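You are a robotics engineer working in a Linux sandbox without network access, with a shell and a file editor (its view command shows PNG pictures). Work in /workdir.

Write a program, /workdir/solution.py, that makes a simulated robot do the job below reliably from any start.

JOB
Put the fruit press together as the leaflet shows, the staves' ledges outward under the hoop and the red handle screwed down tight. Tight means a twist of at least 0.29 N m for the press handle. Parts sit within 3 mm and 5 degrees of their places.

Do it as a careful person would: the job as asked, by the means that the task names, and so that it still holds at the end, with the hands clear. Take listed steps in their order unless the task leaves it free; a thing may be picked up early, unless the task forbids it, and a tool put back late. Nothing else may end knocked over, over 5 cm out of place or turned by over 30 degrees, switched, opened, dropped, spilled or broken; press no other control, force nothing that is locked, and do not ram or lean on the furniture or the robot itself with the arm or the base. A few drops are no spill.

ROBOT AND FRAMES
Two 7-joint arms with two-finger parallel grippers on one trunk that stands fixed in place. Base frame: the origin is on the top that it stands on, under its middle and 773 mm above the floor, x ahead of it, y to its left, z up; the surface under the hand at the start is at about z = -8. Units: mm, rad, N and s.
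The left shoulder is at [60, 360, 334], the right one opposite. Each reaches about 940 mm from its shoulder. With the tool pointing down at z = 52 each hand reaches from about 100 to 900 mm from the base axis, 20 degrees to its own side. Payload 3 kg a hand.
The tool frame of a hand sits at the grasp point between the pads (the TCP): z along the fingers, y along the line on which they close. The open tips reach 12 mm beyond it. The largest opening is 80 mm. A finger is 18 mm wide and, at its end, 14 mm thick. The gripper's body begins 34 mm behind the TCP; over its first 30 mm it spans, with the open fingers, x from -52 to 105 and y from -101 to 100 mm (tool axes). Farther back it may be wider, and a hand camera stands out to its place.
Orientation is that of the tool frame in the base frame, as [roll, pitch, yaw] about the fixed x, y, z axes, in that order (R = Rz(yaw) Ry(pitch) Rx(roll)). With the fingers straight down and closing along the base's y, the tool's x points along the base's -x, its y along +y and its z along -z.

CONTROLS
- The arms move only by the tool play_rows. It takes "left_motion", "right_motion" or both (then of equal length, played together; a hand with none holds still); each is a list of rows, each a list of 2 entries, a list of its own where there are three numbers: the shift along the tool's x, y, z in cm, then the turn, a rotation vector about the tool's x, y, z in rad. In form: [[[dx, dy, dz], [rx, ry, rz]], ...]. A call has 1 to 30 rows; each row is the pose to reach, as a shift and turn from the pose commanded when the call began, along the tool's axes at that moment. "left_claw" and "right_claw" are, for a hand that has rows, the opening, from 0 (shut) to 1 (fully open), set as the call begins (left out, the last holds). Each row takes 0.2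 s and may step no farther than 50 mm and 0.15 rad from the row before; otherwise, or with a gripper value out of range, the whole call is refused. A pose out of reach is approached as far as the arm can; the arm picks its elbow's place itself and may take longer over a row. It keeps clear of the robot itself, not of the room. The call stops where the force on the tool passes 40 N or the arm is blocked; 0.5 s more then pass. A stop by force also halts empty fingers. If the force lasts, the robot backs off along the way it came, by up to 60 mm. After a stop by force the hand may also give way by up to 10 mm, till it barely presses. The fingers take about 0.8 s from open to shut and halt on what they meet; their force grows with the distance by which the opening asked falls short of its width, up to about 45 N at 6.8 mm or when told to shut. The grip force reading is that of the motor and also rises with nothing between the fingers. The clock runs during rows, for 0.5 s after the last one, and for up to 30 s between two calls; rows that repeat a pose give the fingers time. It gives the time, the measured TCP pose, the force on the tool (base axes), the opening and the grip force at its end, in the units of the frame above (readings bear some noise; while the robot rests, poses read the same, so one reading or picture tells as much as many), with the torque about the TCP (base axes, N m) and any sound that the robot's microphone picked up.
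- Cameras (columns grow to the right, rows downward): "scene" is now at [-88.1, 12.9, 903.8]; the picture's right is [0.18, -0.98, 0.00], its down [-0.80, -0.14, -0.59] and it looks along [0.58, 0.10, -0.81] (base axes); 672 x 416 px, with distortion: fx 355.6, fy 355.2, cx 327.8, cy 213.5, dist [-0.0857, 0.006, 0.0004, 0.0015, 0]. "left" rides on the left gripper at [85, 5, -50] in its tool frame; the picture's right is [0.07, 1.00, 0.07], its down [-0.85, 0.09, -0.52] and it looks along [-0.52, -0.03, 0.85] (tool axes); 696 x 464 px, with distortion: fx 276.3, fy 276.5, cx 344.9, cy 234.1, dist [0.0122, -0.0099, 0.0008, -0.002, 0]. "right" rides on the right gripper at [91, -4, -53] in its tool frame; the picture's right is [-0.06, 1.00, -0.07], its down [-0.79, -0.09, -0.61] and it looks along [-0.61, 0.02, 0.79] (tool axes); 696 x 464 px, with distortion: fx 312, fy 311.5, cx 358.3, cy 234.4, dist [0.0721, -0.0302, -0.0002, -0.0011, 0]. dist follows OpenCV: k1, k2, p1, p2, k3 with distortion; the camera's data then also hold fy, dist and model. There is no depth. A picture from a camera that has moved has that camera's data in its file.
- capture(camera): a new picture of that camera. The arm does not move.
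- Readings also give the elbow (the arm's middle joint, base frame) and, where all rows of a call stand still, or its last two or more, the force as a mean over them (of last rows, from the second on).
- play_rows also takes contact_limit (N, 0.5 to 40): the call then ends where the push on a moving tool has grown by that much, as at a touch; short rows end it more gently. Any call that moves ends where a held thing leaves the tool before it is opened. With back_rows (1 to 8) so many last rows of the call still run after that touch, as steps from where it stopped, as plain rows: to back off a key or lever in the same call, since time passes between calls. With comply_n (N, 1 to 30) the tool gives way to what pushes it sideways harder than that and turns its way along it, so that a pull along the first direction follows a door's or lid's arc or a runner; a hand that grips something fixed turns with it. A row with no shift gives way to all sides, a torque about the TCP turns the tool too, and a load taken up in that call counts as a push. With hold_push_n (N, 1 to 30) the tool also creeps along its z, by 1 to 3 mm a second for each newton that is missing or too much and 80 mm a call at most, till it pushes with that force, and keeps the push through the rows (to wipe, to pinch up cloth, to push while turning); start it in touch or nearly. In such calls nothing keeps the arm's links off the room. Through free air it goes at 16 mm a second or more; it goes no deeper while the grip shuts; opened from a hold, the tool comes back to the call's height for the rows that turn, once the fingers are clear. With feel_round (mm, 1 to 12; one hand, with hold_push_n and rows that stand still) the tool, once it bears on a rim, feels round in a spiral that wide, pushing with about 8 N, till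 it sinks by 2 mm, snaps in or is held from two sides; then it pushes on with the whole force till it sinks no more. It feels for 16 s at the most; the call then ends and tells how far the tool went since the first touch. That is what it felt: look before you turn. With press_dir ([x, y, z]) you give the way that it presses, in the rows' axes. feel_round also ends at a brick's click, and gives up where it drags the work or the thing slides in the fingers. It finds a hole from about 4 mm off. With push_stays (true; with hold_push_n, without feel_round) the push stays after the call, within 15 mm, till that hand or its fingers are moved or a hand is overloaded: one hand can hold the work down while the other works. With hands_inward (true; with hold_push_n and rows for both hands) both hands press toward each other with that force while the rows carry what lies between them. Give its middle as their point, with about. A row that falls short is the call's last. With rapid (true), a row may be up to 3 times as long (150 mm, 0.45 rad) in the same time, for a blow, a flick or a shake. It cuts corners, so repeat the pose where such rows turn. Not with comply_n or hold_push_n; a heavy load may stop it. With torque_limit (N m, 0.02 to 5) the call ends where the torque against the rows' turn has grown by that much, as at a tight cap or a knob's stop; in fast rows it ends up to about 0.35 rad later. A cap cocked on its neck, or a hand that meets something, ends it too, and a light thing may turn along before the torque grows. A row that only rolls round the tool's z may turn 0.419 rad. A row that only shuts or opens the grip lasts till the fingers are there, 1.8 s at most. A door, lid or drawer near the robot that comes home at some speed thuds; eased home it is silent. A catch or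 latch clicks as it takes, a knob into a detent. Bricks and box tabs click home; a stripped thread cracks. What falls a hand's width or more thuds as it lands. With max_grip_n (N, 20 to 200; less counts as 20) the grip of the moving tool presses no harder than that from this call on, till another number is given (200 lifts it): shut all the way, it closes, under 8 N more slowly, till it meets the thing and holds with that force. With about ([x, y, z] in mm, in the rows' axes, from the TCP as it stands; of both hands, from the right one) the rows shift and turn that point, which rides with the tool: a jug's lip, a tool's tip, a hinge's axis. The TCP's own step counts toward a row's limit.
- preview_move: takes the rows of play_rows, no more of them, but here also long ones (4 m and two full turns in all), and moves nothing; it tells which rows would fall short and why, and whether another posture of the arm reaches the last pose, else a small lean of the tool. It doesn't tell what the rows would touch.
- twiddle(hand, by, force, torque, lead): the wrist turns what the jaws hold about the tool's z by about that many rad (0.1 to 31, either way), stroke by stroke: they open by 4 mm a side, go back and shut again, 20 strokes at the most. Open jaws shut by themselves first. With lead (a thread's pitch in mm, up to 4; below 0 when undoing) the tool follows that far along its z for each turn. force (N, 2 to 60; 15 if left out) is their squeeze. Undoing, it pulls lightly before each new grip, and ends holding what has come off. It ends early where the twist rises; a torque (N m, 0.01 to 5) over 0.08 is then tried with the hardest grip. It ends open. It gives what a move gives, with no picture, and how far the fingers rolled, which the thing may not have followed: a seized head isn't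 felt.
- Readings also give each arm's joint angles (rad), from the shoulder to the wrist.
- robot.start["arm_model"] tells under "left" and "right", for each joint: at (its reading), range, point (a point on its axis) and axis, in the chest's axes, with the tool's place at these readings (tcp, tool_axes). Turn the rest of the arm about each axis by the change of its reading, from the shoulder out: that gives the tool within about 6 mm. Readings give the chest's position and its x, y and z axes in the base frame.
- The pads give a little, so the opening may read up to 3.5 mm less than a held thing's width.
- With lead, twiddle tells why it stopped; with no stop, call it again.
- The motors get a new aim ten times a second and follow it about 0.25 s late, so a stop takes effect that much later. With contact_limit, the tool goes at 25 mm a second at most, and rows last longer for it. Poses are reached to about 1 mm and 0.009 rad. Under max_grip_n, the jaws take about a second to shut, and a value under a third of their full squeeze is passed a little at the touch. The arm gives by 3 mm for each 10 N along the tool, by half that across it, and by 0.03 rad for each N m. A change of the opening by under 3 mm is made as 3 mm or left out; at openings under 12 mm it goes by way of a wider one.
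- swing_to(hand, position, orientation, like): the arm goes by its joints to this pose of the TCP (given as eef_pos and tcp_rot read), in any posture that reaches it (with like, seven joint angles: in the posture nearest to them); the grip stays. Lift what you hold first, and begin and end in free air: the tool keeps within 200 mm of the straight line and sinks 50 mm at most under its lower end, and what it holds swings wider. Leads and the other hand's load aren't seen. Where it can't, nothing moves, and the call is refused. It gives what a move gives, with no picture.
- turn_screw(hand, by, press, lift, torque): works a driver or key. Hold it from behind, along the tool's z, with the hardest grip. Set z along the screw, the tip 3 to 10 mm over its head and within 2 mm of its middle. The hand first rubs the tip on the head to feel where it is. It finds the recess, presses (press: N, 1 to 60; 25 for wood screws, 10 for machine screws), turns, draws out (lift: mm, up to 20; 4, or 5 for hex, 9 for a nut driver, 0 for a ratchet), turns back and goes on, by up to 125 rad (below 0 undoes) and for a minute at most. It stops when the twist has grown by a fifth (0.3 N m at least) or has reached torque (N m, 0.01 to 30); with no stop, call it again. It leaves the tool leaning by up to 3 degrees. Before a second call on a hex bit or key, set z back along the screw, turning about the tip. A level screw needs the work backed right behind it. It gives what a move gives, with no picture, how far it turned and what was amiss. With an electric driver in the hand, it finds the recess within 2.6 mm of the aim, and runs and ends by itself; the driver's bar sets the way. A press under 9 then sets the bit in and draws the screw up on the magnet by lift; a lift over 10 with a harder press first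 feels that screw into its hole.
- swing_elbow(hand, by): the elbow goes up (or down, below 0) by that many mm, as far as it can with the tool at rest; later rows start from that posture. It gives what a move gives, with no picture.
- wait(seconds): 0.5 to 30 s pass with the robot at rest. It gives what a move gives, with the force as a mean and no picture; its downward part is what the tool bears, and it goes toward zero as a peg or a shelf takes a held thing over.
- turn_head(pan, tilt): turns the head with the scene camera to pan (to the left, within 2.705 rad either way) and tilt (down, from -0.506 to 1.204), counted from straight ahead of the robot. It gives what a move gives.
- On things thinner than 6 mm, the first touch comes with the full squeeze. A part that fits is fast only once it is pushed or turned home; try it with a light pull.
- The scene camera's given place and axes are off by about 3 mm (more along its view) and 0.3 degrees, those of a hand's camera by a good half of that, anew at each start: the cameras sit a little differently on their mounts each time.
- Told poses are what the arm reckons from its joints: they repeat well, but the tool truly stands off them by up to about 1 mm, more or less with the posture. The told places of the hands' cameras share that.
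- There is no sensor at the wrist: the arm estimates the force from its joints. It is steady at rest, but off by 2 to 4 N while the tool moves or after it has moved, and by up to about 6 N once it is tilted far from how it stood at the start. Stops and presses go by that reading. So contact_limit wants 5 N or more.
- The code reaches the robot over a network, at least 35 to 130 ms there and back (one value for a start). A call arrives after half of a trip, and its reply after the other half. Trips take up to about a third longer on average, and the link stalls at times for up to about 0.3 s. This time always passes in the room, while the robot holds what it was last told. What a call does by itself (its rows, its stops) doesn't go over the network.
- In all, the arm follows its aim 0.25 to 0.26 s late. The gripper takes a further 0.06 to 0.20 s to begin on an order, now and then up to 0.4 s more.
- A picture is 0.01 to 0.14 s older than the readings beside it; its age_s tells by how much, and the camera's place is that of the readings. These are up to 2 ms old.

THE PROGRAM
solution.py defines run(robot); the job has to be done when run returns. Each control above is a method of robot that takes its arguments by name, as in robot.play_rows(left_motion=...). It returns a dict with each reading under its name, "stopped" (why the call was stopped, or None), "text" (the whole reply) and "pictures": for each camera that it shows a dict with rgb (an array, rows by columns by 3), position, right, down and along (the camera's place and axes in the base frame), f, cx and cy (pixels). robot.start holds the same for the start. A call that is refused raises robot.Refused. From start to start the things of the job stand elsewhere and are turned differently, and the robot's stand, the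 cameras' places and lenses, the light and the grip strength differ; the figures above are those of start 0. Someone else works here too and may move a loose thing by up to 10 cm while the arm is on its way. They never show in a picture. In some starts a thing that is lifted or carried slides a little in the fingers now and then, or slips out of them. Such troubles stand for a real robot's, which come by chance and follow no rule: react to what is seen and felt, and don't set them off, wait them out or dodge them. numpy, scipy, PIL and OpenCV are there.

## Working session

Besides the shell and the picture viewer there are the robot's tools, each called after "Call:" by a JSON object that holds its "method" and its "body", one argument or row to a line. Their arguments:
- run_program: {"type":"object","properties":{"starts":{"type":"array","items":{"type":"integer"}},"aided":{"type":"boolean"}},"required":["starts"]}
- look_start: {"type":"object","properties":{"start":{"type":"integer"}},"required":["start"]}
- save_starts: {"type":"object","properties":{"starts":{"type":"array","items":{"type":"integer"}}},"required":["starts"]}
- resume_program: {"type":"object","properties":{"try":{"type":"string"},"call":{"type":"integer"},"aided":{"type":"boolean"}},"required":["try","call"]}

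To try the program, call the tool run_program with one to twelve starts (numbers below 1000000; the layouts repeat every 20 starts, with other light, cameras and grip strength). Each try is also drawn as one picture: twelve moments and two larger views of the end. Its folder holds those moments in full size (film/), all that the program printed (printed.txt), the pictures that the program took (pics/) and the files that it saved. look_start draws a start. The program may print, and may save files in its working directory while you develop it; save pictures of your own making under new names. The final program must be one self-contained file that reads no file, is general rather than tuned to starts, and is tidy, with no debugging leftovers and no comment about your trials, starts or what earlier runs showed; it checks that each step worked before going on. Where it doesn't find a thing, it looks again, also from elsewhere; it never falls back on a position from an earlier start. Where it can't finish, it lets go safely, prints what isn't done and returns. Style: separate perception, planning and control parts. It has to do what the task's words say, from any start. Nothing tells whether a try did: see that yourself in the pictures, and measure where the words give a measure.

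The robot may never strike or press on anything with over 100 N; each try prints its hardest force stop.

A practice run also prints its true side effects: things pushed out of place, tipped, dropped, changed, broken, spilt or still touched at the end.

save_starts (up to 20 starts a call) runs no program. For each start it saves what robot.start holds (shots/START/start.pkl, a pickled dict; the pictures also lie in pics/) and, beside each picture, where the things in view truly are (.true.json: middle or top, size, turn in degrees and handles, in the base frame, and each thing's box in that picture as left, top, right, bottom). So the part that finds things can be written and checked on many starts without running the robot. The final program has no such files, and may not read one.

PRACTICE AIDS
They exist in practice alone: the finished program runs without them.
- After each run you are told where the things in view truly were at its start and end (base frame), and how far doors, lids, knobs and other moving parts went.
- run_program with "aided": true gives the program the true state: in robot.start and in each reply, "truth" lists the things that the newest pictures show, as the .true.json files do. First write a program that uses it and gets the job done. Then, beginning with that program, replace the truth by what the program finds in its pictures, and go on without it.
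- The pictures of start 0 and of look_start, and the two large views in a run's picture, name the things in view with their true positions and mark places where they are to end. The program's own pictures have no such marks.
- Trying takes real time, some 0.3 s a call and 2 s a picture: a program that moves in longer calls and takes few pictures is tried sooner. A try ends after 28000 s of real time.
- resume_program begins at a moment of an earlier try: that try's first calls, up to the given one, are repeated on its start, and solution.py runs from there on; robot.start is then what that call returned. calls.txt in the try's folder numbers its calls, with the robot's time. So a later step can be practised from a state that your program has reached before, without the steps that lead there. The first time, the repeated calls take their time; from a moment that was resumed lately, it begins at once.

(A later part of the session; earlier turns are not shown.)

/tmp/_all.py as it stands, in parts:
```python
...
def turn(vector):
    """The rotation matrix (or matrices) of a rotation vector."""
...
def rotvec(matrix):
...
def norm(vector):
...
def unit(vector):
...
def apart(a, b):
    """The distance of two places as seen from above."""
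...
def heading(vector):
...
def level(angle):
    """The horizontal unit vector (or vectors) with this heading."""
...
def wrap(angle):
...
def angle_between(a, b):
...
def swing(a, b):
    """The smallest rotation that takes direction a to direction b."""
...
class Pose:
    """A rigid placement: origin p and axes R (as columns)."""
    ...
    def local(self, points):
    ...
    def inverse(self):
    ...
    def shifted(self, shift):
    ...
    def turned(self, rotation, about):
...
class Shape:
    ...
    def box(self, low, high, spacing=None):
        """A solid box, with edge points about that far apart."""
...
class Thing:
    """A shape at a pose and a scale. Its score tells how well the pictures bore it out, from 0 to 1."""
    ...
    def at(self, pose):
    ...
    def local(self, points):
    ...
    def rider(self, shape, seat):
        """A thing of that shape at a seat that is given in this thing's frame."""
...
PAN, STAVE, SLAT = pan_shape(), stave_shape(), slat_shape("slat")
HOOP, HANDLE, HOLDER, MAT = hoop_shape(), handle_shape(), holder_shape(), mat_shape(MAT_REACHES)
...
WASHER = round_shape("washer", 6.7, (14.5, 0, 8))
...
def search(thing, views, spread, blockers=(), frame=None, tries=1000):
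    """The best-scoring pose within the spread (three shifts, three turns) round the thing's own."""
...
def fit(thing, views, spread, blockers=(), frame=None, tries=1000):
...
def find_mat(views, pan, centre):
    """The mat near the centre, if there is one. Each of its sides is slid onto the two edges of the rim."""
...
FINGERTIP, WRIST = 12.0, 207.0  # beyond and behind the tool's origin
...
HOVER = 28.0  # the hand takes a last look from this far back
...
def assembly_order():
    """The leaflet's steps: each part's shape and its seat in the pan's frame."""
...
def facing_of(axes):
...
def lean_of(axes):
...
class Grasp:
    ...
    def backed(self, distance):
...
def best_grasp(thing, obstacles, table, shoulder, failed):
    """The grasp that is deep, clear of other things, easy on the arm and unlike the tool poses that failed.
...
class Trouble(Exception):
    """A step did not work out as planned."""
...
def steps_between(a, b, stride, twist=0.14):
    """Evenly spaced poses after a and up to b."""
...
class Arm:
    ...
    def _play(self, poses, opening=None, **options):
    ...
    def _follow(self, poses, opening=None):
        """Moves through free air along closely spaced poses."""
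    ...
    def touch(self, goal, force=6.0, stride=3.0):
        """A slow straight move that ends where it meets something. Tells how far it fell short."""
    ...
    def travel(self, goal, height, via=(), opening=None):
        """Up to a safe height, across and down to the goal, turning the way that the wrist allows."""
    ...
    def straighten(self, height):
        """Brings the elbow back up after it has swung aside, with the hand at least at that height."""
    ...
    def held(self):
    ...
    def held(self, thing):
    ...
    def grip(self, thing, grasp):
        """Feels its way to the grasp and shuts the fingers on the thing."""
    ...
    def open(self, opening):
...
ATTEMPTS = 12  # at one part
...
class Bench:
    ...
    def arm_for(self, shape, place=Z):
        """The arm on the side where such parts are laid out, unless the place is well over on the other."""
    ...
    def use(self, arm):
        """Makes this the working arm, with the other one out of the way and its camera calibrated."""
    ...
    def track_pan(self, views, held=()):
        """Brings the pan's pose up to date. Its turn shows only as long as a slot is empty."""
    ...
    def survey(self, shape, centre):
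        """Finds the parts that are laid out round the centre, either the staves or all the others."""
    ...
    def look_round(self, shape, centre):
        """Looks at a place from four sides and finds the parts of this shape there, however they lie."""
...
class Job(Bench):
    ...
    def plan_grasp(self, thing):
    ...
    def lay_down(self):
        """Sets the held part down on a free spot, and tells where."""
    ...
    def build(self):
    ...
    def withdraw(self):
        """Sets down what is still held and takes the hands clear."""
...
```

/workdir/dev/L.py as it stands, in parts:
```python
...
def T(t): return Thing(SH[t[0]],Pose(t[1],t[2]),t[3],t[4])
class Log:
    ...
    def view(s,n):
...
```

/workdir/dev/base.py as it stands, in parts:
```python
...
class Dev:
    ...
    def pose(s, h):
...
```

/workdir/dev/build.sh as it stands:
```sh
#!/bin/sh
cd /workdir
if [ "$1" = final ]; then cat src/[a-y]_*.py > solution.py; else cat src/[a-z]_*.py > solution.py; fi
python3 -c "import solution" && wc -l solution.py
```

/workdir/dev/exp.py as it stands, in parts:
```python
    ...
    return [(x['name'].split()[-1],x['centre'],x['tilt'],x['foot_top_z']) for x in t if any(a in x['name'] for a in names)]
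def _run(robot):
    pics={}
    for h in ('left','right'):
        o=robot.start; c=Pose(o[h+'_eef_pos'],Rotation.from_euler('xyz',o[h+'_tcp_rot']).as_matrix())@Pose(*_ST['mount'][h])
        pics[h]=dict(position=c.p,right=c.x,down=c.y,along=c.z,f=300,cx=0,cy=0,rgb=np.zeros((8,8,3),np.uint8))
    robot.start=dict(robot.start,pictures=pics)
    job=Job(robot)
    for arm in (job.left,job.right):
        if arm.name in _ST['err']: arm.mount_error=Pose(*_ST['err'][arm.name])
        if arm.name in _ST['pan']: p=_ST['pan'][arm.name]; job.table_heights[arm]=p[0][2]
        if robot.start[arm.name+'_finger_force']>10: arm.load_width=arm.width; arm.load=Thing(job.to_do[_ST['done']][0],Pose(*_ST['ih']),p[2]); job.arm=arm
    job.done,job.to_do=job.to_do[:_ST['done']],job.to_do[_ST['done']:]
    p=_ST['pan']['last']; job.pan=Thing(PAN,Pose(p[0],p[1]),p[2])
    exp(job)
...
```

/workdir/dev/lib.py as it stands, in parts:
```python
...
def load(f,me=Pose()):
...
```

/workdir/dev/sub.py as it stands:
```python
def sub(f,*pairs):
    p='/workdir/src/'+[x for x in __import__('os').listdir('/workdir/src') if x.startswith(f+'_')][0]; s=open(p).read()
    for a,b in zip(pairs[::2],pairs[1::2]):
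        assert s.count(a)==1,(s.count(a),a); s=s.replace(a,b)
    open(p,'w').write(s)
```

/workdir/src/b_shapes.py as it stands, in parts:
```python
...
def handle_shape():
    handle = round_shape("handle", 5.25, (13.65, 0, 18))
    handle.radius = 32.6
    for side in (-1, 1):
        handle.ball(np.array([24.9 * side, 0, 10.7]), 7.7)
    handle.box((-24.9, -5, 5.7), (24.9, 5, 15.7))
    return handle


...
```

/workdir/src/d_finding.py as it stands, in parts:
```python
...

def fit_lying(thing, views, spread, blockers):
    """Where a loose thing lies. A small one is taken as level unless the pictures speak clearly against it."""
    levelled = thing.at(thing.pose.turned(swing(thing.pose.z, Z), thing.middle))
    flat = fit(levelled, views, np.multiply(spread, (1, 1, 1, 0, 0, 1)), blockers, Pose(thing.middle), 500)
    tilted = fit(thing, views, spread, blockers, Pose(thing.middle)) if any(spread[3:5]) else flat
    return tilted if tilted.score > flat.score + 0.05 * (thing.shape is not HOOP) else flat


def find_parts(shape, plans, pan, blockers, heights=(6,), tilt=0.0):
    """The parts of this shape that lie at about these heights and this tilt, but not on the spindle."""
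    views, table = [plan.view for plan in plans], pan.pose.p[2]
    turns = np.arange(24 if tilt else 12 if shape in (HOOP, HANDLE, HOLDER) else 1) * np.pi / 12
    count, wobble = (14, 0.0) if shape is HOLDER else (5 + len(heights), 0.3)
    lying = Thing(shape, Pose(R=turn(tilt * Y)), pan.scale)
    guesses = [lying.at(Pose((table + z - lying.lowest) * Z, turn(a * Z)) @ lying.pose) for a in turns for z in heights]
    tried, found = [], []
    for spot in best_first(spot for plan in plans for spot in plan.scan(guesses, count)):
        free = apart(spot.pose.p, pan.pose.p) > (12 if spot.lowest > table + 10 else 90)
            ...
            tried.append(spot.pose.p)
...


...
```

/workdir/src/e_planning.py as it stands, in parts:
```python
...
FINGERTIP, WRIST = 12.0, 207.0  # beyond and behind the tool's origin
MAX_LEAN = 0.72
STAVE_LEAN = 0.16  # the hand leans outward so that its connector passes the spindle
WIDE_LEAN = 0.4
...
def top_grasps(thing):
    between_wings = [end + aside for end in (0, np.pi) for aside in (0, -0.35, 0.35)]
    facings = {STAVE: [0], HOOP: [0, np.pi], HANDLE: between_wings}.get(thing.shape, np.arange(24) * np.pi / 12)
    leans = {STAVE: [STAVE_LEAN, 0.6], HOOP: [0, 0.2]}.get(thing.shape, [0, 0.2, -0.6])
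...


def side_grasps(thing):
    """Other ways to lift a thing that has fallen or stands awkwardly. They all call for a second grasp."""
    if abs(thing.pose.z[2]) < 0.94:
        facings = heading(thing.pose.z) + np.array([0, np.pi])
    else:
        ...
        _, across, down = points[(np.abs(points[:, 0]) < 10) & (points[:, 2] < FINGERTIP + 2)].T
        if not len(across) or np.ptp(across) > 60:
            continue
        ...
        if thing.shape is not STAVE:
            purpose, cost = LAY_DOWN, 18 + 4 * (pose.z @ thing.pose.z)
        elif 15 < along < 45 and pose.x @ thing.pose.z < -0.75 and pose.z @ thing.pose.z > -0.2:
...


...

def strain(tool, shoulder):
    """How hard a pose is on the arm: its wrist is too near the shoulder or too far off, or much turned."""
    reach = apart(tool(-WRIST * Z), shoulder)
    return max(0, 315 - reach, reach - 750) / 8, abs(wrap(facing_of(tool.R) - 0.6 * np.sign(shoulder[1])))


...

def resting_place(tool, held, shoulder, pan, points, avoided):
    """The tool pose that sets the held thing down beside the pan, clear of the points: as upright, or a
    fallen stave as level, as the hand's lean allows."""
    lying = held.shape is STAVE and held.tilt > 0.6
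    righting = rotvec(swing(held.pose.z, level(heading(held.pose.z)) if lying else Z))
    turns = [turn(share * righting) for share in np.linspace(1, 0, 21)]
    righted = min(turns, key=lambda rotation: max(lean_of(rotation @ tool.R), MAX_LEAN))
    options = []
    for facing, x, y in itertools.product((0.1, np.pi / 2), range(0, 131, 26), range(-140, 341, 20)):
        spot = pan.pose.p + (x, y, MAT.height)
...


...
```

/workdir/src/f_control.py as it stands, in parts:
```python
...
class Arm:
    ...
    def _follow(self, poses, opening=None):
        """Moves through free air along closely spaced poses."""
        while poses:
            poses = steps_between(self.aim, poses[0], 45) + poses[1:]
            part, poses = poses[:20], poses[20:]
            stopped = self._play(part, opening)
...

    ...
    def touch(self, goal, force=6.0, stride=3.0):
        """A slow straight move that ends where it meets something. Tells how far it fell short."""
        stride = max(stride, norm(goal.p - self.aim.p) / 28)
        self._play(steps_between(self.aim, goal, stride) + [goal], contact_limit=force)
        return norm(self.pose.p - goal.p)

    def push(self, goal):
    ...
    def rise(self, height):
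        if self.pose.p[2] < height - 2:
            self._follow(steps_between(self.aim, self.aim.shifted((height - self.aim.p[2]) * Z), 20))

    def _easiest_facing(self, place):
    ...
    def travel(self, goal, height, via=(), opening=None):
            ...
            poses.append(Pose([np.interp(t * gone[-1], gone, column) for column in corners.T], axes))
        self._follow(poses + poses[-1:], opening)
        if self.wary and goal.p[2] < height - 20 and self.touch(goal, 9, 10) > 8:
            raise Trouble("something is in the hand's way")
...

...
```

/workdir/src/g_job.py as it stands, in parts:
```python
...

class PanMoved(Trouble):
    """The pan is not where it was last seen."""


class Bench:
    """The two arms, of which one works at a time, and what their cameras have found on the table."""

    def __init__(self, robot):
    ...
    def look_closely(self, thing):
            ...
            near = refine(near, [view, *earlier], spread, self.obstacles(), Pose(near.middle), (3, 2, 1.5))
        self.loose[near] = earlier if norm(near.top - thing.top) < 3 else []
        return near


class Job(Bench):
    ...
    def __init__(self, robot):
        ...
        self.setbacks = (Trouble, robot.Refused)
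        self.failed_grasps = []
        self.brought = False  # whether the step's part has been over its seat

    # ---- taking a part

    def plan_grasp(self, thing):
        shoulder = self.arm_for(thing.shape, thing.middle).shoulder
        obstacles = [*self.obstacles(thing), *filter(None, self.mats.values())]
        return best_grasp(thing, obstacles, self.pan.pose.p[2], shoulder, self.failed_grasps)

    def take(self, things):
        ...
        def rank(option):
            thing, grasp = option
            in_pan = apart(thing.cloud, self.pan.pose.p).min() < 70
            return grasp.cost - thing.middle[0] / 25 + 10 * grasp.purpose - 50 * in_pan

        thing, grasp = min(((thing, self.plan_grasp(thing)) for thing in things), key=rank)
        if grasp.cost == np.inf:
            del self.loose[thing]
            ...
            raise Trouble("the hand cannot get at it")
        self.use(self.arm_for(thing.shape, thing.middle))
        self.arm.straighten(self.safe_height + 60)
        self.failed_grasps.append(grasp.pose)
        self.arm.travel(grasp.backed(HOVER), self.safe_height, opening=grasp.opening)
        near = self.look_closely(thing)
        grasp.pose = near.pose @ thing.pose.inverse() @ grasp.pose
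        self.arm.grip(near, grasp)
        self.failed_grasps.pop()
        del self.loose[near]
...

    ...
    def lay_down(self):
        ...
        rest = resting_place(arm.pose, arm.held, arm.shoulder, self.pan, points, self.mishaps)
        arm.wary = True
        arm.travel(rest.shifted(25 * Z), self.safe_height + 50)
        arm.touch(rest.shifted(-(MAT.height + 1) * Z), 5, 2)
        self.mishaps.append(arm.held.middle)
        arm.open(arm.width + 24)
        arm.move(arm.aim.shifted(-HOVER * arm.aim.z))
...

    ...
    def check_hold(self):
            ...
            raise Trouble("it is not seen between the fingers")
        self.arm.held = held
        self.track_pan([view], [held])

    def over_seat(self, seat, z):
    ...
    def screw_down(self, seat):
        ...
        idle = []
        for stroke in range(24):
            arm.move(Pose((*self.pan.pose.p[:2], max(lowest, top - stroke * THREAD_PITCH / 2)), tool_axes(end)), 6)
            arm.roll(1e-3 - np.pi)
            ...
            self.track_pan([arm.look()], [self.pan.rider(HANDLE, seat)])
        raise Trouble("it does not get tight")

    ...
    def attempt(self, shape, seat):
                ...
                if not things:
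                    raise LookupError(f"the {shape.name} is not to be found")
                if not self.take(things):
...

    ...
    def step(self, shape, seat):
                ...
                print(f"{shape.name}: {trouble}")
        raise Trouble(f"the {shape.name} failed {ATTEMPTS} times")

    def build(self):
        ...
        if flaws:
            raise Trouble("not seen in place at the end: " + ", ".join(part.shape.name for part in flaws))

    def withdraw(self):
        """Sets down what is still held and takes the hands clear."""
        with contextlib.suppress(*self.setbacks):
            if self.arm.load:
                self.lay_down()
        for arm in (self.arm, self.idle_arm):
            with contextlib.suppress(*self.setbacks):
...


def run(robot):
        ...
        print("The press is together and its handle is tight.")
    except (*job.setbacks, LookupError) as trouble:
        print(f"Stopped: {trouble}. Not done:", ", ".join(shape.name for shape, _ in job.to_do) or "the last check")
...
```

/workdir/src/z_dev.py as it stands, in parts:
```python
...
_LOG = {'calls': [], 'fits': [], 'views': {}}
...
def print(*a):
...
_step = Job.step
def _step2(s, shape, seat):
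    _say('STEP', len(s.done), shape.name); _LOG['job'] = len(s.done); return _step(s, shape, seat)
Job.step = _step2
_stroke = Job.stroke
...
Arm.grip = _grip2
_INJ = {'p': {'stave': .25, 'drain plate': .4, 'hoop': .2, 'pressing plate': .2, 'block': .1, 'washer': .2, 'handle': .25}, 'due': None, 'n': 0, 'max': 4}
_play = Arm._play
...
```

```bash
cd /workdir/dev && ./lg 027_40 250 330 200 | grep -v "capture\|holder" | cut -c1-170 | grep -E "PRINT|INJECT|GRIP|STEP|fit |^\[28[0-9]" | head -50; echo; ./lg 027_44 280 300 230 | grep -v "capture\|holder" | head -24; cat t26.py drops.py | head -60
```

```text
[252] fit fit_lying stave 0.78 [ 395.74 -159.07 -1.14] moved [ 0.66 -0.05 0.43] tilt 0.0 yaw -9.0
[252] fit look_closely stave 0.55 [ 396.04 -159.1 -0.9 ] moved [ 0.3 -0.03 0.23] tilt 0.0 yaw -8.3
[252] GRIP right stave purpose 0 cost -0.3 w 24.2 open 40.2 depth 12.3 at [ 0. -0. 91.05] lean 0.16
[256] INJECT stave [510.4 99.6 193.6]
[258] PRINT stave: it slipped out of the fingers
[278] fit fit_lying stave 0.67 [513.08 97.6 17.04] moved [-0.67 -1.34 0.08] tilt 8.4 yaw 52.2
[278] fit look_closely stave 0.71 [513.09 97.94 17.18] moved [0.01 0.34 0.14] tilt 8.4 yaw 49.5
[278] GRIP right stave purpose 0 cost 10.1 w 24.2 open 40.2 depth 10.9 at [ 0.85 0. 94.12] lean 0.64
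[280] r 8 {act_limit: 7} t=534 [524.0 92.4 103.5] [-2.963 0.618 0.965] F [-0.8 -1.7 2.9] Tz 0.14 w 39.9 0.0 q [0.7 1.1 0.2 0.9 -0.1 1.8 -3.2] 
[281] r 1 {ight_claw: 0.0} t=535 [524.0 92.5 103.5] [-2.964 0.616 0.966] F [-0.9 -1.8 3.1] Tz 0.13 w 23.4 26.7 q [0.7 1.1 0.2 0.9 -0.1 1.8 -3.2] 
[282] r 13 t=537 [549.4 92.0 228.3] [-3.049 0.608 1.134] F [-1.2 -0.4 1.2] Tz 0.12 w 23.4 27.3 q [0.7 1.1 0.2 0.5 -0.3 2.1 -3.5] 
[282] PRINT stave: the right arm does not reach that far
[283] r 20 t=539 [547.7 91.3 237.8] [-3.047 0.607 1.135] F [0.0 0.2 -0.8] Tz 0.09 w 23.4 26.9 q [0.8 1.1 0.1 0.5 -0.2 2.1 -3.5] 
[283] PRINT stave: the right arm does not reach that far
[284] r 20 t=540 [547.0 90.8 246.7] [-3.049 0.606 1.135] F [0.4 0.1 0.1] Tz 0.05 w 23.4 26.7 q [0.8 1.1 0.1 0.4 -0.2 2.2 -3.5] 
[284] PRINT stave: the right arm does not reach that far
[285] r 20 t=542 [545.9 88.6 257.3] [-3.049 0.604 1.134] F [1.5 -0.1 -1.1] Tz -0.12 w 23.4 26.8 q [0.8 1.1 -0.0 0.5 -0.1 2.1 -3.5] 
[285] PRINT stave: the right arm does not reach that far
[286] r 20 t=544 [543.7 87.8 266.6] [-3.051 0.604 1.134] F [0.2 -2.0 -0.5] Tz 0.03 w 23.4 26.6 q [0.8 1.1 -0.1 0.6 -0.0 2.1 -3.5] 
[286] PRINT stave: the right arm does not reach that far
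[287] r 20 t=545 [547.0 83.5 268.0] [-3.053 0.601 1.065] F [0.8 0.2 0.3] Tz 0.08 w 23.4 26.0 q [0.8 1.1 -0.1 0.5 -0.0 2.2 -3.5] 
[287] PRINT stave: the right arm does not reach that far
[288] r 20 t=547 [549.1 81.4 267.8] [-3.059 0.597 0.99] F [0.5 -0.6 0.1] Tz 0.03 w 23.4 26.6 q [0.8 1.1 -0.1 0.5 0.0 2.2 -3.4] 
[288] PRINT stave: the right arm does not reach that far
[289] r 20 t=553 [663.8 -9.6 267.7] [-3.138 0.6 -1.433] F [-2.3 2.1 4.7] Tz -0.05 w 23.4 27.1 q [0.4 0.5 0.0 1.7 0.7 1.0 -1.7] 
[314] fit fit_lying stave 0.69 [669.49 -12. -9.76] moved [0.15 0.08 0.08] tilt 0.0 yaw -90.4
[314] fit fit_lying stave 0.68 [669.26 -11.83 -9.45] moved [ 0.27 -0.52 -0.38] tilt 0.7 yaw -86.6
[314] fit look_closely stave 0.65 [669.65 -14. -8.32] moved [ 0.15 -2. 1.44] tilt 0.0 yaw -89.2
[314] GRIP right stave purpose 0 cost 0.2 w 24.2 open 40.2 depth 12.3 at [-0. 0. 91.05] lean 0.16
[321] fit fit_held stave 0.78 [578.44 92.99 108.42] moved [-0.45 0.12 0.56] tilt 0.6 yaw 75.4
[321] fit fit_held stave 0.78 [578.39 93.1 108.61] moved [-0.43 0.53 0.79] tilt 0.8 yaw 74.8
[321] fit track_pan pan 0.75 [565.35 47.12 -7.96] moved [0.05 0.09 0. ] tilt 0.0 yaw 20.5
[323] fit fit_held stave 0.82 [578.26 93.97 25.58] moved [-0.39 -0.63 0.29] tilt 0.3 yaw 74.3
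[323] fit fit_held stave 0.82 [578.27 94.02 25.67] moved [-0.26 -0.42 0.71] tilt 0.4 yaw 74.4
[323] fit track_pan pan 0.72 [565.3 47.3 -7.96] moved [ 0.02 -0.11 0. ] tilt 0.0 yaw 20.5
[328] fit track_pan pan 0.72 [565.44 47.09 -7.96] moved [ 0. -0.08 0. ] tilt 0.0 yaw 20.5
[328] fit fit_seated stave 0.75 [578.51 93.5 4.27] moved [-0.29 -0.13 -0.11] tilt 0.5 yaw 74.6
[328] fit fit_seated stave 0.75 [578.53 93.74 4.05] moved [-0.34 -0.33 -0.18] tilt 0.2 yaw 74.1
[328] STEP 10 stave

[280] r 6 t=560 [631.7 -105.7 116.5] [-3.136 0.159 -1.702] F [-0.6 -1.6 7.2] Tz 0.05 w 24.0 22.9 q [0.5 0.5 -0.1 2.0 0.3 0.6 -1.3] 
[281] r 2 t=560 [631.5 -105.8 116.3] [-3.133 0.162 -1.702] F [-0.2 -1.4 13.6] Tz -0.01 w 24.0 23.0 q [0.5 0.5 -0.1 2.0 0.3 0.6 -1.3] 
[282] r 2 t=562 [630.9 -105.8 116.2] [-3.131 0.157 -1.71] F [-0.5 -0.2 16.6] Tz 0.01 w 24.0 23.0 q [0.5 0.5 -0.1 2.0 0.3 0.6 -1.3] 
[282] PRINT stave: the right hand does not get to its goal
[283] r 19 t=566 [716.1 -157.7 231.3] [3.14 0.166 -0.101] F [0.0 0.6 -0.1] Tz -0.03 w 24.0 23.0 q [0.2 0.6 0.1 1.4 0.0 1.3 -2.8] 
[284] r 14 {act_limit: 9} t=572 [714.7 -157.9 103.7] [-3.141 0.164 -0.101] F [-0.6 -0.6 1.0] Tz 0.15 w 24.0 22.5 q [0.2 0.8 0.1 1.5 0.0 1.0 -2.8] 
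[284] PRINT stave: something is in the hands way
[285] r 9 t=575 [716.4 -157.1 231.5] [-3.141 0.164 -0.101] F [-0.8 0.9 -0.8] Tz 0.07 w 24.0 22.7 q [0.2 0.6 0.1 1.4 0.0 1.3 -2.8] 
[286] r 14 {act_limit: 9} t=581 [715.1 -157.8 104.1] [-3.141 0.164 -0.101] F [0.3 -0.4 0.2] Tz 0.09 w 24.0 23.1 q [0.2 0.8 0.1 1.5 0.0 1.0 -2.8] 
[286] PRINT stave: something is in the hands way
[287] r 9 t=584 [716.9 -157.4 231.7] [-3.141 0.164 -0.101] F [0.3 0.7 -1.1] Tz -0.02 w 24.0 23.3 q [0.2 0.6 0.1 1.4 0.0 1.3 -2.8] 
[288] r 14 {act_limit: 9} t=590 [715.1 -157.9 104.1] [-3.141 0.164 -0.101] F [0.3 0.8 -0.3] Tz 0.04 w 24.0 23.1 q [0.2 0.8 0.1 1.5 0.0 1.0 -2.8] 
[288] PRINT stave: something is in the hands way
[289] r 9 t=593 [716.5 -157.3 232.0] [-3.141 0.164 -0.101] F [-0.8 -0.8 1.3] Tz -0.11 w 24.0 23.1 q [0.2 0.6 0.1 1.4 0.0 1.3 -2.8] 
[290] r 14 {act_limit: 9} t=599 [715.1 -158.4 104.1] [-3.141 0.164 -0.101] F [-0.2 0.0 0.9] Tz -0.01 w 24.0 22.9 q [0.2 0.8 0.1 1.5 0.0 1.0 -2.8] 
[290] PRINT stave: something is in the hands way
[290] PRINT Stopped: the stave failed 12 times. Not done: stave stave stave stave stave stave hoop pressing plate block block washer handle
[291] r 9 t=602 [716.4 -157.6 231.9] [3.14 0.164 -0.101] F [0.2 0.6 -0.5] Tz 0.01 w 24.0 22.8 q [0.2 0.6 0.1 1.4 0.0 1.3 -2.8] 
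[292] r 14 {act_limit: 9} t=608 [715.4 -157.5 103.5] [-3.141 0.164 -0.101] F [-0.1 0.7 0.8] Tz 0.15 w 24.0 23.1 q [0.2 0.8 0.1 1.5 0.0 1.0 -2.8] 
[293] r 20 t=613 [491.8 -470.9 321.4] [3.133 0.014 -1.445] F [1.5 -0.3 0.1] Tz -0.02 w 24.0 23.2 q [-0.1 -0.3 -0.2 2.4 -0.0 1.0 -1.9] 
[294] r 2 t=615 [471.1 -500.1 325.0] [3.133 -0.002 -1.571] F [-0.4 -0.7 0.6] Tz 0.02 w 24.0 22.9 q [-0.1 -0.3 -0.2 2.4 -0.1 1.0 -1.8] 
[295] r 2 t=616 [471.2 -500.1 325.1] [3.133 -0.002 -1.571] F [-0.2 -0.7 0.8] Tz 0.03 w 24.0 22.7 q [-0.1 -0.3 -0.2 2.4 -0.1 1.0 -1.8] 
[296] r 2 t=617 [470.0 -499.8 330.4] [-3.141 -0.002 -1.571] F [-0.6 -1.5 -0.1] Tz -0.16 w 24.0 23.1 q [-0.1 -0.3 -0.2 2.4 -0.1 1.0 -1.8] 
[297] l 1 {left_claw: 0.55} t=618 [470.1 499.9 329.7] [3.142 0.0 1.573] F [-1.0 0.9 1.1] Tz 0.04 w 44.2 0.1 q [-0.5 -0.3 0.1 2.4 0.0 1.0 -1.9] 
from drops import *
from multiprocessing import Pool
cv2.setNumThreads(1)
D=list(drops())
def one(i):
    l,s,spot,ns,pan=D[i]
    key={'drain plate':'drain','pressing plate':'pressing','washer':'ring'}.get(s.name,s.name)
    TT=list({str(x['centre']):x for k in ns for x in l.truth(k) if key in x['name']}.values())
    V=[l.view(n) for n in ns]; c=np.r_[spot[:2],pan.pose.p[2]]; t=time.time(); P=[PlanView(v,c,230) for v in V]
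    if s is STAVE: F=find_any_staves(V,pan,c,180,[pan]); H=find_parts(HOLDER,P[::2],pan,[pan,*F],(8,))
    else:
        H=[]; F=find_parts(s,P,pan,[pan],(6,20,34))
        F=F or find_parts(s,P,pan,[pan],(5,),2.0)
    e=[min([norm(g.middle-x['centre']) for x in TT]+[999]) for g in F]
    miss=[(x['tilt'],round(norm((x['centre']-c)[:2]))) for x in TT if all(norm(g.middle-x['centre'])>(6 if s is STAVE else 25) for g in F) and norm((x['centre']-c)[:2])<150]
    return '%d %s %.0fs '%(i,s.name[:5],time.time()-t)+' '.join('%.2f'%g.score+('/%.0f/t%.0f'%(d,np.degrees(g.tilt)))*int(d>6) for g,d in zip(F,e))+(' MISS %s'%miss)*bool(miss)+' H%d'%len(H)
if __name__=='__main__':
    print('\n'.join(Pool(2).map(one,[i for i,d in enumerate(D) if eval(sys.argv[1])],1)))
from L import *
def drops():
    for l in logs('020'):
        for x in open(l.d+'/log.txt'):
            if ' DROP ' in x:
                n=int(x[1:x.index(']')]); name=x.split(' DROP ')[1].split(' |')[0]; spot=np.array(x.split('|')[1].split(),float)
                o=max(k for k in range(1,n) if l.calls[k-1][0]=='play_rows' and 0 in (l.calls[k-1][1].get('left_claw'),l.calls[k-1][1].get('right_claw')))
                ns=[k for k in l.L['views'] if o<k<=n]; h=l.L['views'][ns[0]][0]
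                cal=[y for y in open(l.d+'/log.txt') if ' CAL ' in y and int(y[1:y.index(']')])<n][-1].split('CAL')[1].replace('[',' ').replace(']',' ').split()
                pan=Thing(PAN,Pose(np.array(cal[:3],float),turn(np.radians(float(cal[5]))*Z)),float(cal[3]))
                yield l,SH[name],spot,ns,pan
if __name__=='__main__':
    ims=[]
    for l,s,spot,ns,pan in drops():
        key={'drain plate':'drain','pressing plate':'pressing','washer':'ring','handle':'handle'}.get(s.name,s.name)
        before=[x['centre'] for k in range(ns[0]-25,ns[0]-8) for x in l.truth(k)]
        t={str(x['centre']):x for k in ns for x in l.truth(k) if key in x['name'] and min(norm(np.subtract(before,x['centre'])))>3}
        print(l.name,ns[0],len(ns),s.name[:5],'r%.0f'%norm((spot-pan.pose.p)[:2]),[(round(norm(np.subtract(x['centre'],spot)[:2])),round(x['centre'][2]-pan.pose.p[2]),x['tilt']) for x in t.values()],end='; ')
```

```bash
cd /workdir/dev && cp -r ../src ../src_v027 && python3 - <<'E'
from sub import sub
sub('e',
'''MAX_LEAN = 0.72
''','''ARM_LENGTH, WRIST_OFFSET = 705.0, 88.0  # from the shoulder to the sixth joint, and from there to the tool's axis
MAX_LEAN = 0.72
''',
'''def strain(tool, shoulder):
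    """How hard a pose is on the arm: its wrist is too near the shoulder or too far off, or much turned."""
    reach = apart(tool(-WRIST * Z), shoulder)
    return max(0, 315 - reach, reach - 750) / 8, abs(wrap(facing_of(tool.R) - 0.6 * np.sign(shoulder[1])))
''','''def overreach(tool, shoulder):
    """By how much the arm is too short for this pose; below 0 if it has some length to spare."""
    x, y, z = tool.local(shoulder)
    return np.hypot(np.hypot(x, y) - WRIST_OFFSET, z + WRIST) - ARM_LENGTH


def within_reach(tool, shoulder):
    return tool.shifted(unit((shoulder - tool(-WRIST * Z)) * (1, 1, 0)) * max(0, overreach(tool, shoulder)))


def strain(tool, shoulder):
    """How hard it is on the arm to lift from a pose: it is too near the shoulder or too far off, or the wrist
    is much turned."""
    near = max(0, 315 - apart(tool(-WRIST * Z), shoulder))
    far = max(0, *(overreach(tool.shifted(lift * Z), shoulder) + 15 for lift in (0, 250 - tool.p[2])))
    return near / 8 + far ** 2 / 20, abs(wrap(facing_of(tool.R) - 0.6 * np.sign(shoulder[1])))
''',
'np.ptp(across) > 60:','np.ptp(across) > 68:',
'''    facings = {STAVE: [0], HOOP: [0, np.pi], HANDLE: between_wings}''','''    facings = {STAVE: [0], HOOP: [0, np.pi], HANDLE: between_wings}''',
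'''def resting_place(tool, held, shoulder, pan, points, avoided):
    """The tool pose that sets the held thing down beside the pan, clear of the points: as upright, or a
    fallen stave as level, as the hand's lean allows."""
    lying = held.shape is STAVE and held.tilt > 0.6
    righting = rotvec(swing(held.pose.z, level(heading(held.pose.z)) if lying else Z))
    turns = [turn(share * righting) for share in np.linspace(1, 0, 21)]
    righted = min(turns, key=lambda rotation: max(lean_of(rotation @ tool.R), MAX_LEAN))
    options = []
''','''def righting(tool, held):
    """The turn that the hand's lean allows and from which the held thing settles upright, or else on its side."""
    sideways = level(heading(held.pose.z)) if held.tilt < 2.6 else -level(heading(tool.z))
    for goal in [Z] * (held.shape is not STAVE or bool(held.tilt < 0.6)) + [sideways]:
        turns = [turn(share * rotvec(swing(held.pose.z, goal))) for share in np.linspace(1, 0, 41)]
        rotation = min(turns, key=lambda rotation: max(lean_of(rotation @ tool.R), MAX_LEAN))
        if angle_between(rotation @ held.pose.z, goal) < {HANDLE: 0.5, WASHER: 1.1}.get(held.shape, 0.85):
            return rotation
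    return np.eye(3)


def resting_place(tool, held, shoulder, pan, points, avoided):
    """The tool pose that sets the held thing down beside the pan, clear of the points."""
    righted, options = righting(tool, held), []
''')
sub('f',
'''        """Moves through free air along closely spaced poses."""
        while poses:
''','''        """Moves through free air along closely spaced poses."""
        poses = [step for a, b in zip([self.aim, *poses], poses) for step in steps_between(a, b, 45)]
        while poses:
''',
'''        stride = max(stride, norm(goal.p - self.aim.p) / 28)
        self._play(steps_between(self.aim, goal, stride) + [goal], contact_limit=force)
        return norm(self.pose.p - goal.p)
''','''        way = goal.p - self.aim.p
        self._play(steps_between(self.aim, goal, max(stride, norm(way) / 28)) + [goal], contact_limit=force)
        return (goal.p - self.pose.p) @ unit(way)
''',
'''            self._follow(steps_between(self.aim, self.aim.shifted((height - self.aim.p[2]) * Z), 20))
''','''            poses = steps_between(self.aim, self.aim.shifted((height - self.aim.p[2]) * Z), 20)
            self._follow([within_reach(pose, self.shoulder) for pose in poses])
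''',
'''        self._follow(poses + poses[-1:], opening)
''','''        self._follow([within_reach(pose, self.shoulder) for pose in poses + poses[-1:]], opening)
''')
sub('d',
'''    levelled = thing.at(thing.pose.turned(swing(thing.pose.z, Z), thing.middle))
''','''    levelled = thing.at(thing.pose.turned(swing(thing.pose.z, Z if thing.tilt < 2.6 else -Z), thing.middle))
''',
'''Pose(R=turn(tilt * Y)), pan.scale)''','''Pose(R=turn(tilt * X)), pan.scale)''',
'''def fit_lying(''','''def other_way_up(handle, views, blockers=()):
    """The handle turned over, if the height of its wings on the hub speaks for that, or else None."""
    over = handle.at(handle.pose.turned(turn(np.pi * handle.pose.x), handle.middle))
    same, over = (fit(way, views, (3, 3, 3, 0.1, 0.1, 0.1), blockers, Pose(way.middle)) for way in (handle, over))
    return over if over.score > same.score + 0.02 else None


def fit_lying(''')
sub('g',
'''class PanMoved(Trouble):
    """The pan is not where it was last seen."""
''','''class PanMoved(Trouble):
    """The pan is not where it was last seen."""


class DeadEnd(Exception):
    """Trying again would not help."""
''',
'''        self.loose[near] = earlier if norm(near.top - thing.top) < 3 else []
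        return near
''','''        earlier = earlier if norm(near.top - thing.top) < 3 else []
        over = other_way_up(near, [view, *earlier], self.obstacles()) if near.shape is HANDLE else None
        self.loose[over or near] = earlier
        if over:
            raise Trouble("it lies the other way up")
        return near
''',
'''        shoulder = self.arm_for(thing.shape, thing.middle).shoulder
        obstacles = [*self.obstacles(thing), *filter(None, self.mats.values())]
        return best_grasp(thing, obstacles, self.pan.pose.p[2], shoulder, self.failed_grasps)
''','''        """Yields the best grasp of the arm on the thing's side and, if that is awkward, that of the other arm."""
        own = self.arm_for(thing.shape, thing.middle)
        obstacles = [*self.obstacles(thing), *filter(None, self.mats.values())]
        for arm in sorted((self.left, self.right), key=lambda arm: arm is not own):
            grasp = best_grasp(thing, obstacles, self.pan.pose.p[2], arm.shoulder, self.failed_grasps)
            grasp.cost += 4 * (arm is not own)
            yield arm, grasp
            if grasp.cost < 8:
                return
''',
'''    def plan_grasp(self''','''    def plan_grasps(self''',
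'''            thing, grasp = option
''','''            thing, _, grasp = option
''',
'''        thing, grasp = min(((thing, self.plan_grasp(thing)) for thing in things), key=rank)
''','''        thing, arm, grasp = min(((thing, *plan) for thing in things for plan in self.plan_grasps(thing)), key=rank)
''',
'''        self.use(self.arm_for(thing.shape, thing.middle))
        self.arm.straighten(self.safe_height + 60)
        self.failed_grasps.append(grasp.pose)
        self.arm.travel(grasp.backed(HOVER), self.safe_height, opening=grasp.opening)
''','''        self.use(arm)
        arm.straighten(self.safe_height + 60)
        self.failed_grasps.append(grasp.pose)
        arm.travel(grasp.backed(HOVER), self.safe_height, opening=grasp.opening)
''',
'''        self.arm.grip(near, grasp)
''','''        arm.grip(near, grasp)
''',
'''        arm.wary = True
        arm.travel(rest.shifted(25 * Z), self.safe_height + 50)
        arm.touch(rest.shifted(-(MAT.height + 1) * Z), 5, 2)
        self.mishaps.append(arm.held.middle)
''','''        self.mishaps.append(rest(arm.load.middle))
        arm.wary = True
        arm.travel(rest.shifted(25 * Z), self.safe_height + 50)
        arm.touch(rest.shifted(-(MAT.height + 1) * Z), 5, 2)
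''',
'''        self.arm.held = held
        self.track_pan([view], [held])
''','''        over = other_way_up(held, [view]) if held.shape is HANDLE else None
        self.arm.held = over or held
        if over:
            raise Trouble("it is upside down")
        self.track_pan([view], [held])
''',
'''        for stroke in range(24):
''','''        for stroke in range(self.strokes_left):
            self.strokes_left -= 1
''',
'''        raise Trouble("it does not get tight")''','''        raise DeadEnd("the handle does not get tight")''',
'''        self.failed_grasps = []
''','''        self.failed_grasps = []
        self.strokes_left = 26
''',
'''raise LookupError(f"the {shape.name} is not to be found")''','''raise DeadEnd(f"the {shape.name} is not to be found")''',
'''raise Trouble(f"the {shape.name} failed {ATTEMPTS} times")''','''raise DeadEnd(f"the {shape.name} failed {ATTEMPTS} times")''',
'''raise Trouble("not seen in place at the end: "''','''raise DeadEnd("not seen in place at the end: "''',
'''        with contextlib.suppress(*self.setbacks):
            if self.arm.load:
                self.lay_down()
''','''        for _ in range(4):
            with contextlib.suppress(*self.setbacks):
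                if self.arm.load:
                    self.lay_down()
''',
'''(*job.setbacks, LookupError)''','''(*job.setbacks, DeadEnd)''')
E
./build.sh; cat > t33.py <<'E'
from L import *
l=Log('027_48'); pan=[T(f[4]) for f in l.fits if f[4][0]=='pan'][-1]
h=[T(f[4]) for f in l.fits if f[0]==463][-1]; V=[l.view(n) for n in (463,450,453,456,459)]
o=other_way_up(h,V); print(o and (o.score,o.tilt))
mat=find_mat([l.view(20),l.view(23)],pan,pan.pose.p+(0,300,0)); print(mat and mat.pose.p)
press=[pan]+[pan.rider(*s) for s in assembly_order()[:-1]]
sh=np.array([60,360,334.])
def show(o):
    g=best_grasp(o,press+[mat],pan.pose.p[2],sh,[]); print('purpose',g.purpose,'cost %.1f w %.1f open %.1f depth %.1f lean %.2f'%(g.cost,g.width,g.opening,g.depth,lean_of(g.pose.R)),o.local(g.pose.p),'y',g.pose.y@o.pose.R,'z',g.pose.z@o.pose.R)
    r=resting_place(g.pose,o,sh,pan,np.concatenate([t.cloud for t in press]),[]); p=o.at(r@g.pose.inverse()@o.pose); print('tilt',np.degrees(o.tilt),'->',np.degrees(p.tilt),p.middle,'x',p.pose.x)
show(o)
for R in (turn(np.pi*X),turn(np.pi/2*X)@turn(.24*Z)):
  for a in (0,1,2,4):
    t=Thing(HANDLE,Pose((600,280,0),turn(a*Z)@R),pan.scale); t.pose=t.pose.shifted((pan.pose.p[2]+7.5-t.lowest)*Z); show(t)
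E
python3 t33.py
```

```text
1903 solution.py
(np.float64(0.6479791189749914), np.float64(2.7135171509375295))
[565.7  253.77  -3.89]
purpose 2 cost 29.2 w 53.5 open 69.5 depth 3.8 lean 0.00 [ 0.93 -2.03  1.1 ] y [0.91 0.42 0.  ] z [-0.17  0.38  0.91]
tilt 155.47308038508402 -> 155.473080385084 [560.18 103.48  16.97] x [0.91 0.38 0.17]
purpose 2 cost 20.5 w 25.2 open 41.2 depth 14.6 lean 0.00 [ 0.   -0.    2.77] y [0. 1. 0.] z [ 0. -0.  1.]
tilt 180.0 -> 180.0 [612.18 283.48  12.47] x [1.  0.1 0. ]
purpose 2 cost 20.5 w 25.2 open 41.2 depth 14.6 lean 0.00 [ 0.   -0.    2.77] y [0. 1. 0.] z [ 0. -0.  1.]
tilt 180.0 -> 180.0 [612.18 283.48  12.47] x [1.  0.1 0. ]
purpose 2 cost 20.4 w 54.9 open 70.9 depth 8.9 lean 0.00 [ 0.   -0.    2.77] y [-1. -0. -0.] z [ 0. -0.  1.]
tilt 180.0 -> 180.0 [612.18 283.48  12.47] x [-0.1  1.  -0. ]
purpose 2 cost 20.5 w 25.2 open 41.2 depth 14.6 lean 0.00 [ 0.   -0.    2.77] y [-0. -1. -0.] z [ 0. -0.  1.]
tilt 180.0 -> 180.0 [612.18 283.48  12.47] x [-1.  -0.1  0. ]
purpose 2 cost 15.8 w 55.3 open 71.3 depth 8.6 lean 0.44 [1.16 4.73 8.29] y [ 0.97 -0.24  0.  ] z [-0.22 -0.88 -0.43]
tilt 89.99999999999999 -> 24.750000065250003 [612.18 263.48  16.97] x [ 0.31 -0.94  0.1 ]
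purpose 2 cost 16.5 w 55.3 open 71.3 depth 8.4 lean 0.22 [0.79 3.23 6.74] y [-0.97  0.24 -0.  ] z [-0.23 -0.95 -0.22]
tilt 89.99999999999999 -> 89.99999999999999 [612.18 283.48  16.7 ] x [-0.1   0.97  0.24]
purpose 2 cost 17.1 w 55.3 open 71.3 depth 6.6 lean 0.00 [0.77 3.14 6.  ] y [-0.97  0.24 -0.  ] z [-0.24 -0.97 -0.  ]
tilt 89.99999999999999 -> 89.99999999999999 [612.18 283.48  16.7 ] x [-0.1   0.97  0.24]
purpose 2 cost 16.5 w 55.3 open 71.3 depth 8.9 lean 0.44 [1.07 4.37 8.12] y [ 0.97 -0.24  0.  ] z [-0.22 -0.88 -0.43]
tilt 89.99999999999999 -> 24.75000006525 [586.18 283.48  16.97] x [ 0.31 -0.94  0.1 ]
```

```bash
cd /workdir/dev && python3 - <<'E'
from sub import sub
sub('b','''    handle.box((-24.9, -5, 5.7), (24.9, 5, 15.7))
''','''    handle.box((-24.9, -5, 5.7), (24.9, 5, 15.7))
    handle.box((-32.4, -1.5, 9.2), (32.4, 1.5, 12.2))
''')
sub('e','''    if abs(thing.pose.z[2]) < 0.94:
''','''    if abs(thing.pose.z[2]) < 0.94 and thing.shape is not HANDLE:
''',
'''18 + 4 * (pose.z @ thing.pose.z)''','''15 + 8 * angle_between(righting(pose, thing) @ thing.pose.z, Z)''',
'held.tilt < 2.6','held.tilt < 2.4')
sub('d','thing.tilt < 2.6','thing.tilt < 2.4')
import re
p='/workdir/src/e_planning.py'; s=open(p).read()
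m=re.search(r'def righting.*?\n\n\n',s,re.S); s=s.replace(m.group(0),''); s=s.replace('def side_grasps',m.group(0)+'def side_grasps'); open(p,'w').write(s)
E
./build.sh; time python3 t33.py
```

```text
1904 solution.py
(np.float64(0.6479791189749914), np.float64(2.7135171509375295))
[565.7  253.77  -3.89]
purpose 2 cost 37.7 w 29.7 open 37.7 depth 3.8 lean 0.66 [ 7.41 -3.64  0.23] y [ 0.   -0.92  0.38] z [-0.74  0.26  0.62]
tilt 155.47308038508402 -> 90.00000007544197 [560.18 103.48  33.03] x [-0.19  0.27  0.95]
purpose 2 cost 30.6 w 25.2 open 41.2 depth 10.0 lean 0.44 [ 5.82  0.   -0.36] y [0. 1. 0.] z [-0.43 -0.    0.9 ]
tilt 180.0 -> 114.75000006525 [612.18 283.48  32.69] x [0.42 0.04 0.91]
purpose 2 cost 31.0 w 25.2 open 41.2 depth 11.0 lean 0.66 [-5.38 -0.   -0.93] y [0. 1. 0.] z [ 0.61 -0.    0.79]
tilt 180.0 -> 101.25000007875 [586.18 283.48  34.22] x [ 0.19  0.02 -0.98]
purpose 2 cost 30.5 w 25.2 open 41.2 depth 11.0 lean 0.66 [-5.36 -0.   -0.9 ] y [-0.  1.  0.] z [ 0.61 -0.    0.79]
tilt 180.0 -> 101.25000007875 [612.18 283.48  34.22] x [ 0.19  0.02 -0.98]
purpose 2 cost 30.6 w 25.2 open 41.2 depth 9.1 lean 0.66 [-9.52 -0.   -0.27] y [0. 1. 0.] z [ 0.61 -0.    0.79]
tilt 180.0 -> 101.25000007875 [612.18 283.48  34.22] x [ 0.19  0.02 -0.98]
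purpose 2 cost 17.9 w 59.2 open 75.2 depth 8.6 lean 0.44 [1.16 4.73 8.29] y [ 0.97 -0.24  0.  ] z [-0.22 -0.88 -0.43]
tilt 89.99999999999999 -> 24.750000065250003 [612.18 263.48  16.97] x [ 0.31 -0.94  0.1 ]
purpose 2 cost 18.8 w 59.2 open 67.2 depth 9.1 lean 0.66 [ 1.28  5.24 10.19] y [ 0.97 -0.24 -0.  ] z [-0.19 -0.77 -0.61]
tilt 89.99999999999999 -> 11.25000007875 [612.18 283.48  14.76] x [ 0.33 -0.94  0.05]
purpose 2 cost 18.4 w 59.2 open 75.2 depth 9.0 lean 0.66 [ 1.3   5.33 10.26] y [ 0.97 -0.24 -0.  ] z [-0.19 -0.77 -0.61]
tilt 89.99999999999999 -> 11.250000078750038 [612.18 283.48  14.76] x [ 0.33 -0.94  0.05]
purpose 2 cost 18.0 w 59.2 open 75.2 depth 5.8 lean 0.66 [ 1.27  5.17 16.13] y [ 0.97 -0.24 -0.  ] z [-0.19 -0.77 -0.61]
tilt 89.99999999999999 -> 11.25000007875 [586.18 283.48  14.76] x [ 0.33 -0.94  0.05]
real	0m27.042s
user	0m27.070s
sys	0m0.164s
```

```bash
cd /workdir/dev && python3 - <<'E'
from sub import sub
sub('e','''    if abs(thing.pose.z[2]) < 0.94 and thing.shape is not HANDLE:
''','''    if thing.shape is HANDLE:
        facings = heading(thing.pose.x) + np.array([-0.5, 0.5]) * np.pi
    elif abs(thing.pose.z[2]) < 0.94:
''')
sub('z',"""_INJ = {'p': {'stave': .25, 'drain plate': .4, 'hoop': .2, 'pressing plate': .2, 'block': .1, 'washer': .2, 'handle': .25}, 'due': None, 'n': 0, 'max': 4}""",
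"""_INJ = {'p': {'stave': .6}, 'due': None, 'n': 0, 'max': 6, 'steps': 11}""",
"""def _step2(s, shape, seat):
""","""def _step2(s, shape, seat):
    if len(s.done) >= _INJ['steps'] and not _LOG['start']['clock']: raise DeadEnd('dev end')
""")
s=open('exp.py').read()
s=s.replace("def _run(robot):\n    pics={}","_run0=_run\ndef _run(robot):\n    if not robot.start['clock']: return _run0(robot)\n    pics={}")
open('exp.py','w').write(s)
E
./build.sh; python3 t33.py | head -8; python3 exp.py 027_48 446 <<'E'
def exp(job):
    job.arm=job.left; job.left.wary=job.right.wary=True
    job.survey(HANDLE, job.pan.pose.p+(0,300,0))
    job.look_round(HANDLE, np.array([568.,70,0]))
    try: job.build(); print('done')
    finally: job.withdraw()
E
```

```text
1907 solution.py
(np.float64(0.6479791189749914), np.float64(2.7135171509375295))
[565.7  253.77  -3.89]
purpose 2 cost 44.2 w 59.9 open 75.9 depth 3.8 lean 0.00 [ 1.67 -1.98  1.22] y [-0.98 -0.07 -0.16] z [-0.17  0.38  0.91]
tilt 155.47308038508402 -> 155.473080385084 [560.18 103.48  16.97] x [-0.98 -0.    0.17]
purpose 2 cost 32.2 w 60.2 open 76.2 depth 3.8 lean 0.66 [ 0.   -4.42  0.3 ] y [-1.  0.  0.] z [0.   0.61 0.79]
tilt 180.0 -> 101.25000007875 [612.18 283.48  18.09] x [-0.1  1.  -0. ]
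purpose 2 cost 35.0 w 60.2 open 68.2 depth 3.8 lean 0.44 [-0.   -2.8   0.06] y [-1.  0.  0.] z [0.   0.43 0.9 ]
tilt 180.0 -> 114.75000006525 [586.18 283.48  19.04] x [-0.1  1.  -0. ]
```

Call:
{"method": "resume_program", "body": {
  "try": "027_start48",
  "call": 446,
  "aided": true
}}

```text
start 48: the program crashed; ended at 785 s after 0 calls; force stops 0; side effects: none; picture: runs/028_start48/film.png
truly, at the start (base frame, mm): fruit press pan middle [511.0, -53.0, 71.0], turned 96.0 degrees; press drain plate middle [580.0, 367.0, 33.0], turned 103.0 degrees; press stave middle [366.0, -403.0, 46.0], turned 67.0 degrees; press stave middle [390.0, -326.0, 46.0], turned 85.0 degrees; press stave middle [376.0, -234.0, 46.0], turned 68.0 degrees; press stave middle [457.0, -412.0, 46.0], turned 85.0 degrees; press stave middle [465.0, -333.0, 46.0], turned 85.0 degrees; press stave middle [472.0, -254.0, 46.0], turned 85.0 degrees; press stave middle [511.0, -408.0, 46.0], turned 65.0 degrees; press stave middle [559.0, -328.0, 46.0], turned 98.0 degrees; press stave middle [530.0, -258.0, 46.0], turned 85.0 degrees; press stave middle [587.0, -341.0, 46.0], turned 89.0 degrees; press hoop middle [396.0, 316.0, 10.0], turned -173.0 degrees; pressing plate middle [569.0, 167.0, 18.0], turned -9.0 degrees; round press block middle [712.0, 167.0, 10.0], turned -99.0 degrees; round press block middle [686.0, 245.0, 10.0], turned 157.0 degrees
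truly, at the end (base frame, mm): fruit press pan middle [511.0, -53.0, 71.0], turned 96.0 degrees; press drain plate middle [506.0, -54.0, 37.0], turned 107.0 degrees; press stave middle [500.0, -3.0, 50.0], turned -174.0 degrees; press stave middle [552.0, -33.0, 50.0], turned 114.0 degrees; press stave middle [531.0, -10.0, 50.0], turned 150.0 degrees; press stave middle [555.0, -64.0, 50.0], turned 77.0 degrees; press stave middle [539.0, -91.0, 50.0], turned 42.0 degrees; press stave middle [511.0, -104.0, 50.0], turned 6.0 degrees; press stave middle [481.0, -98.0, 50.0], turned -30.0 degrees; press stave middle [457.0, -44.0, 50.0], turned -102.0 degrees; press stave middle [459.0, -75.0, 50.0], turned -66.0 degrees; press stave middle [472.0, -17.0, 50.0], turned -138.0 degrees; press hoop middle [505.0, -53.0, 71.0], turned -84.0 degrees; pressing plate middle [506.0, -55.0, 80.0], turned -5.0 degrees; round press block middle [506.0, -54.0, 101.0], turned -94.0 degrees; round press block middle [506.0, -55.0, 114.0], turned 161.0 degrees
Traceback (most recent call last):
  File "solution.py", line 1902, in run
    t0 = _time.time(); _INJ['rng'] = np.random.default_rng(int(robot.start['pictures']['left']['f'] * 1000))
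                                                               ~~~~~~~~~~~~~~~~~~~~~~~^^^^^^^^
KeyError: 'left'
```

```bash
cd /workdir/dev && python3 - <<'E'
from sub import sub
sub('z',"int(robot.start['pictures']['left']['f'] * 1000)","int(robot.start['pictures'].get('left', {'f': 1})['f'] * 1000)")
E
python3 exp.py 027_48 446 <<'E'
def exp(job):
    job.arm=job.left; job.left.wary=job.right.wary=True
    job.survey(HANDLE, job.pan.pose.p+(0,300,0))
    job.look_round(HANDLE, np.array([568.,70,0]))
    try: job.build(); print('done')
    finally: job.withdraw()
E
cd .. && python3 -c "import solution"
```

```text
(no output)
```

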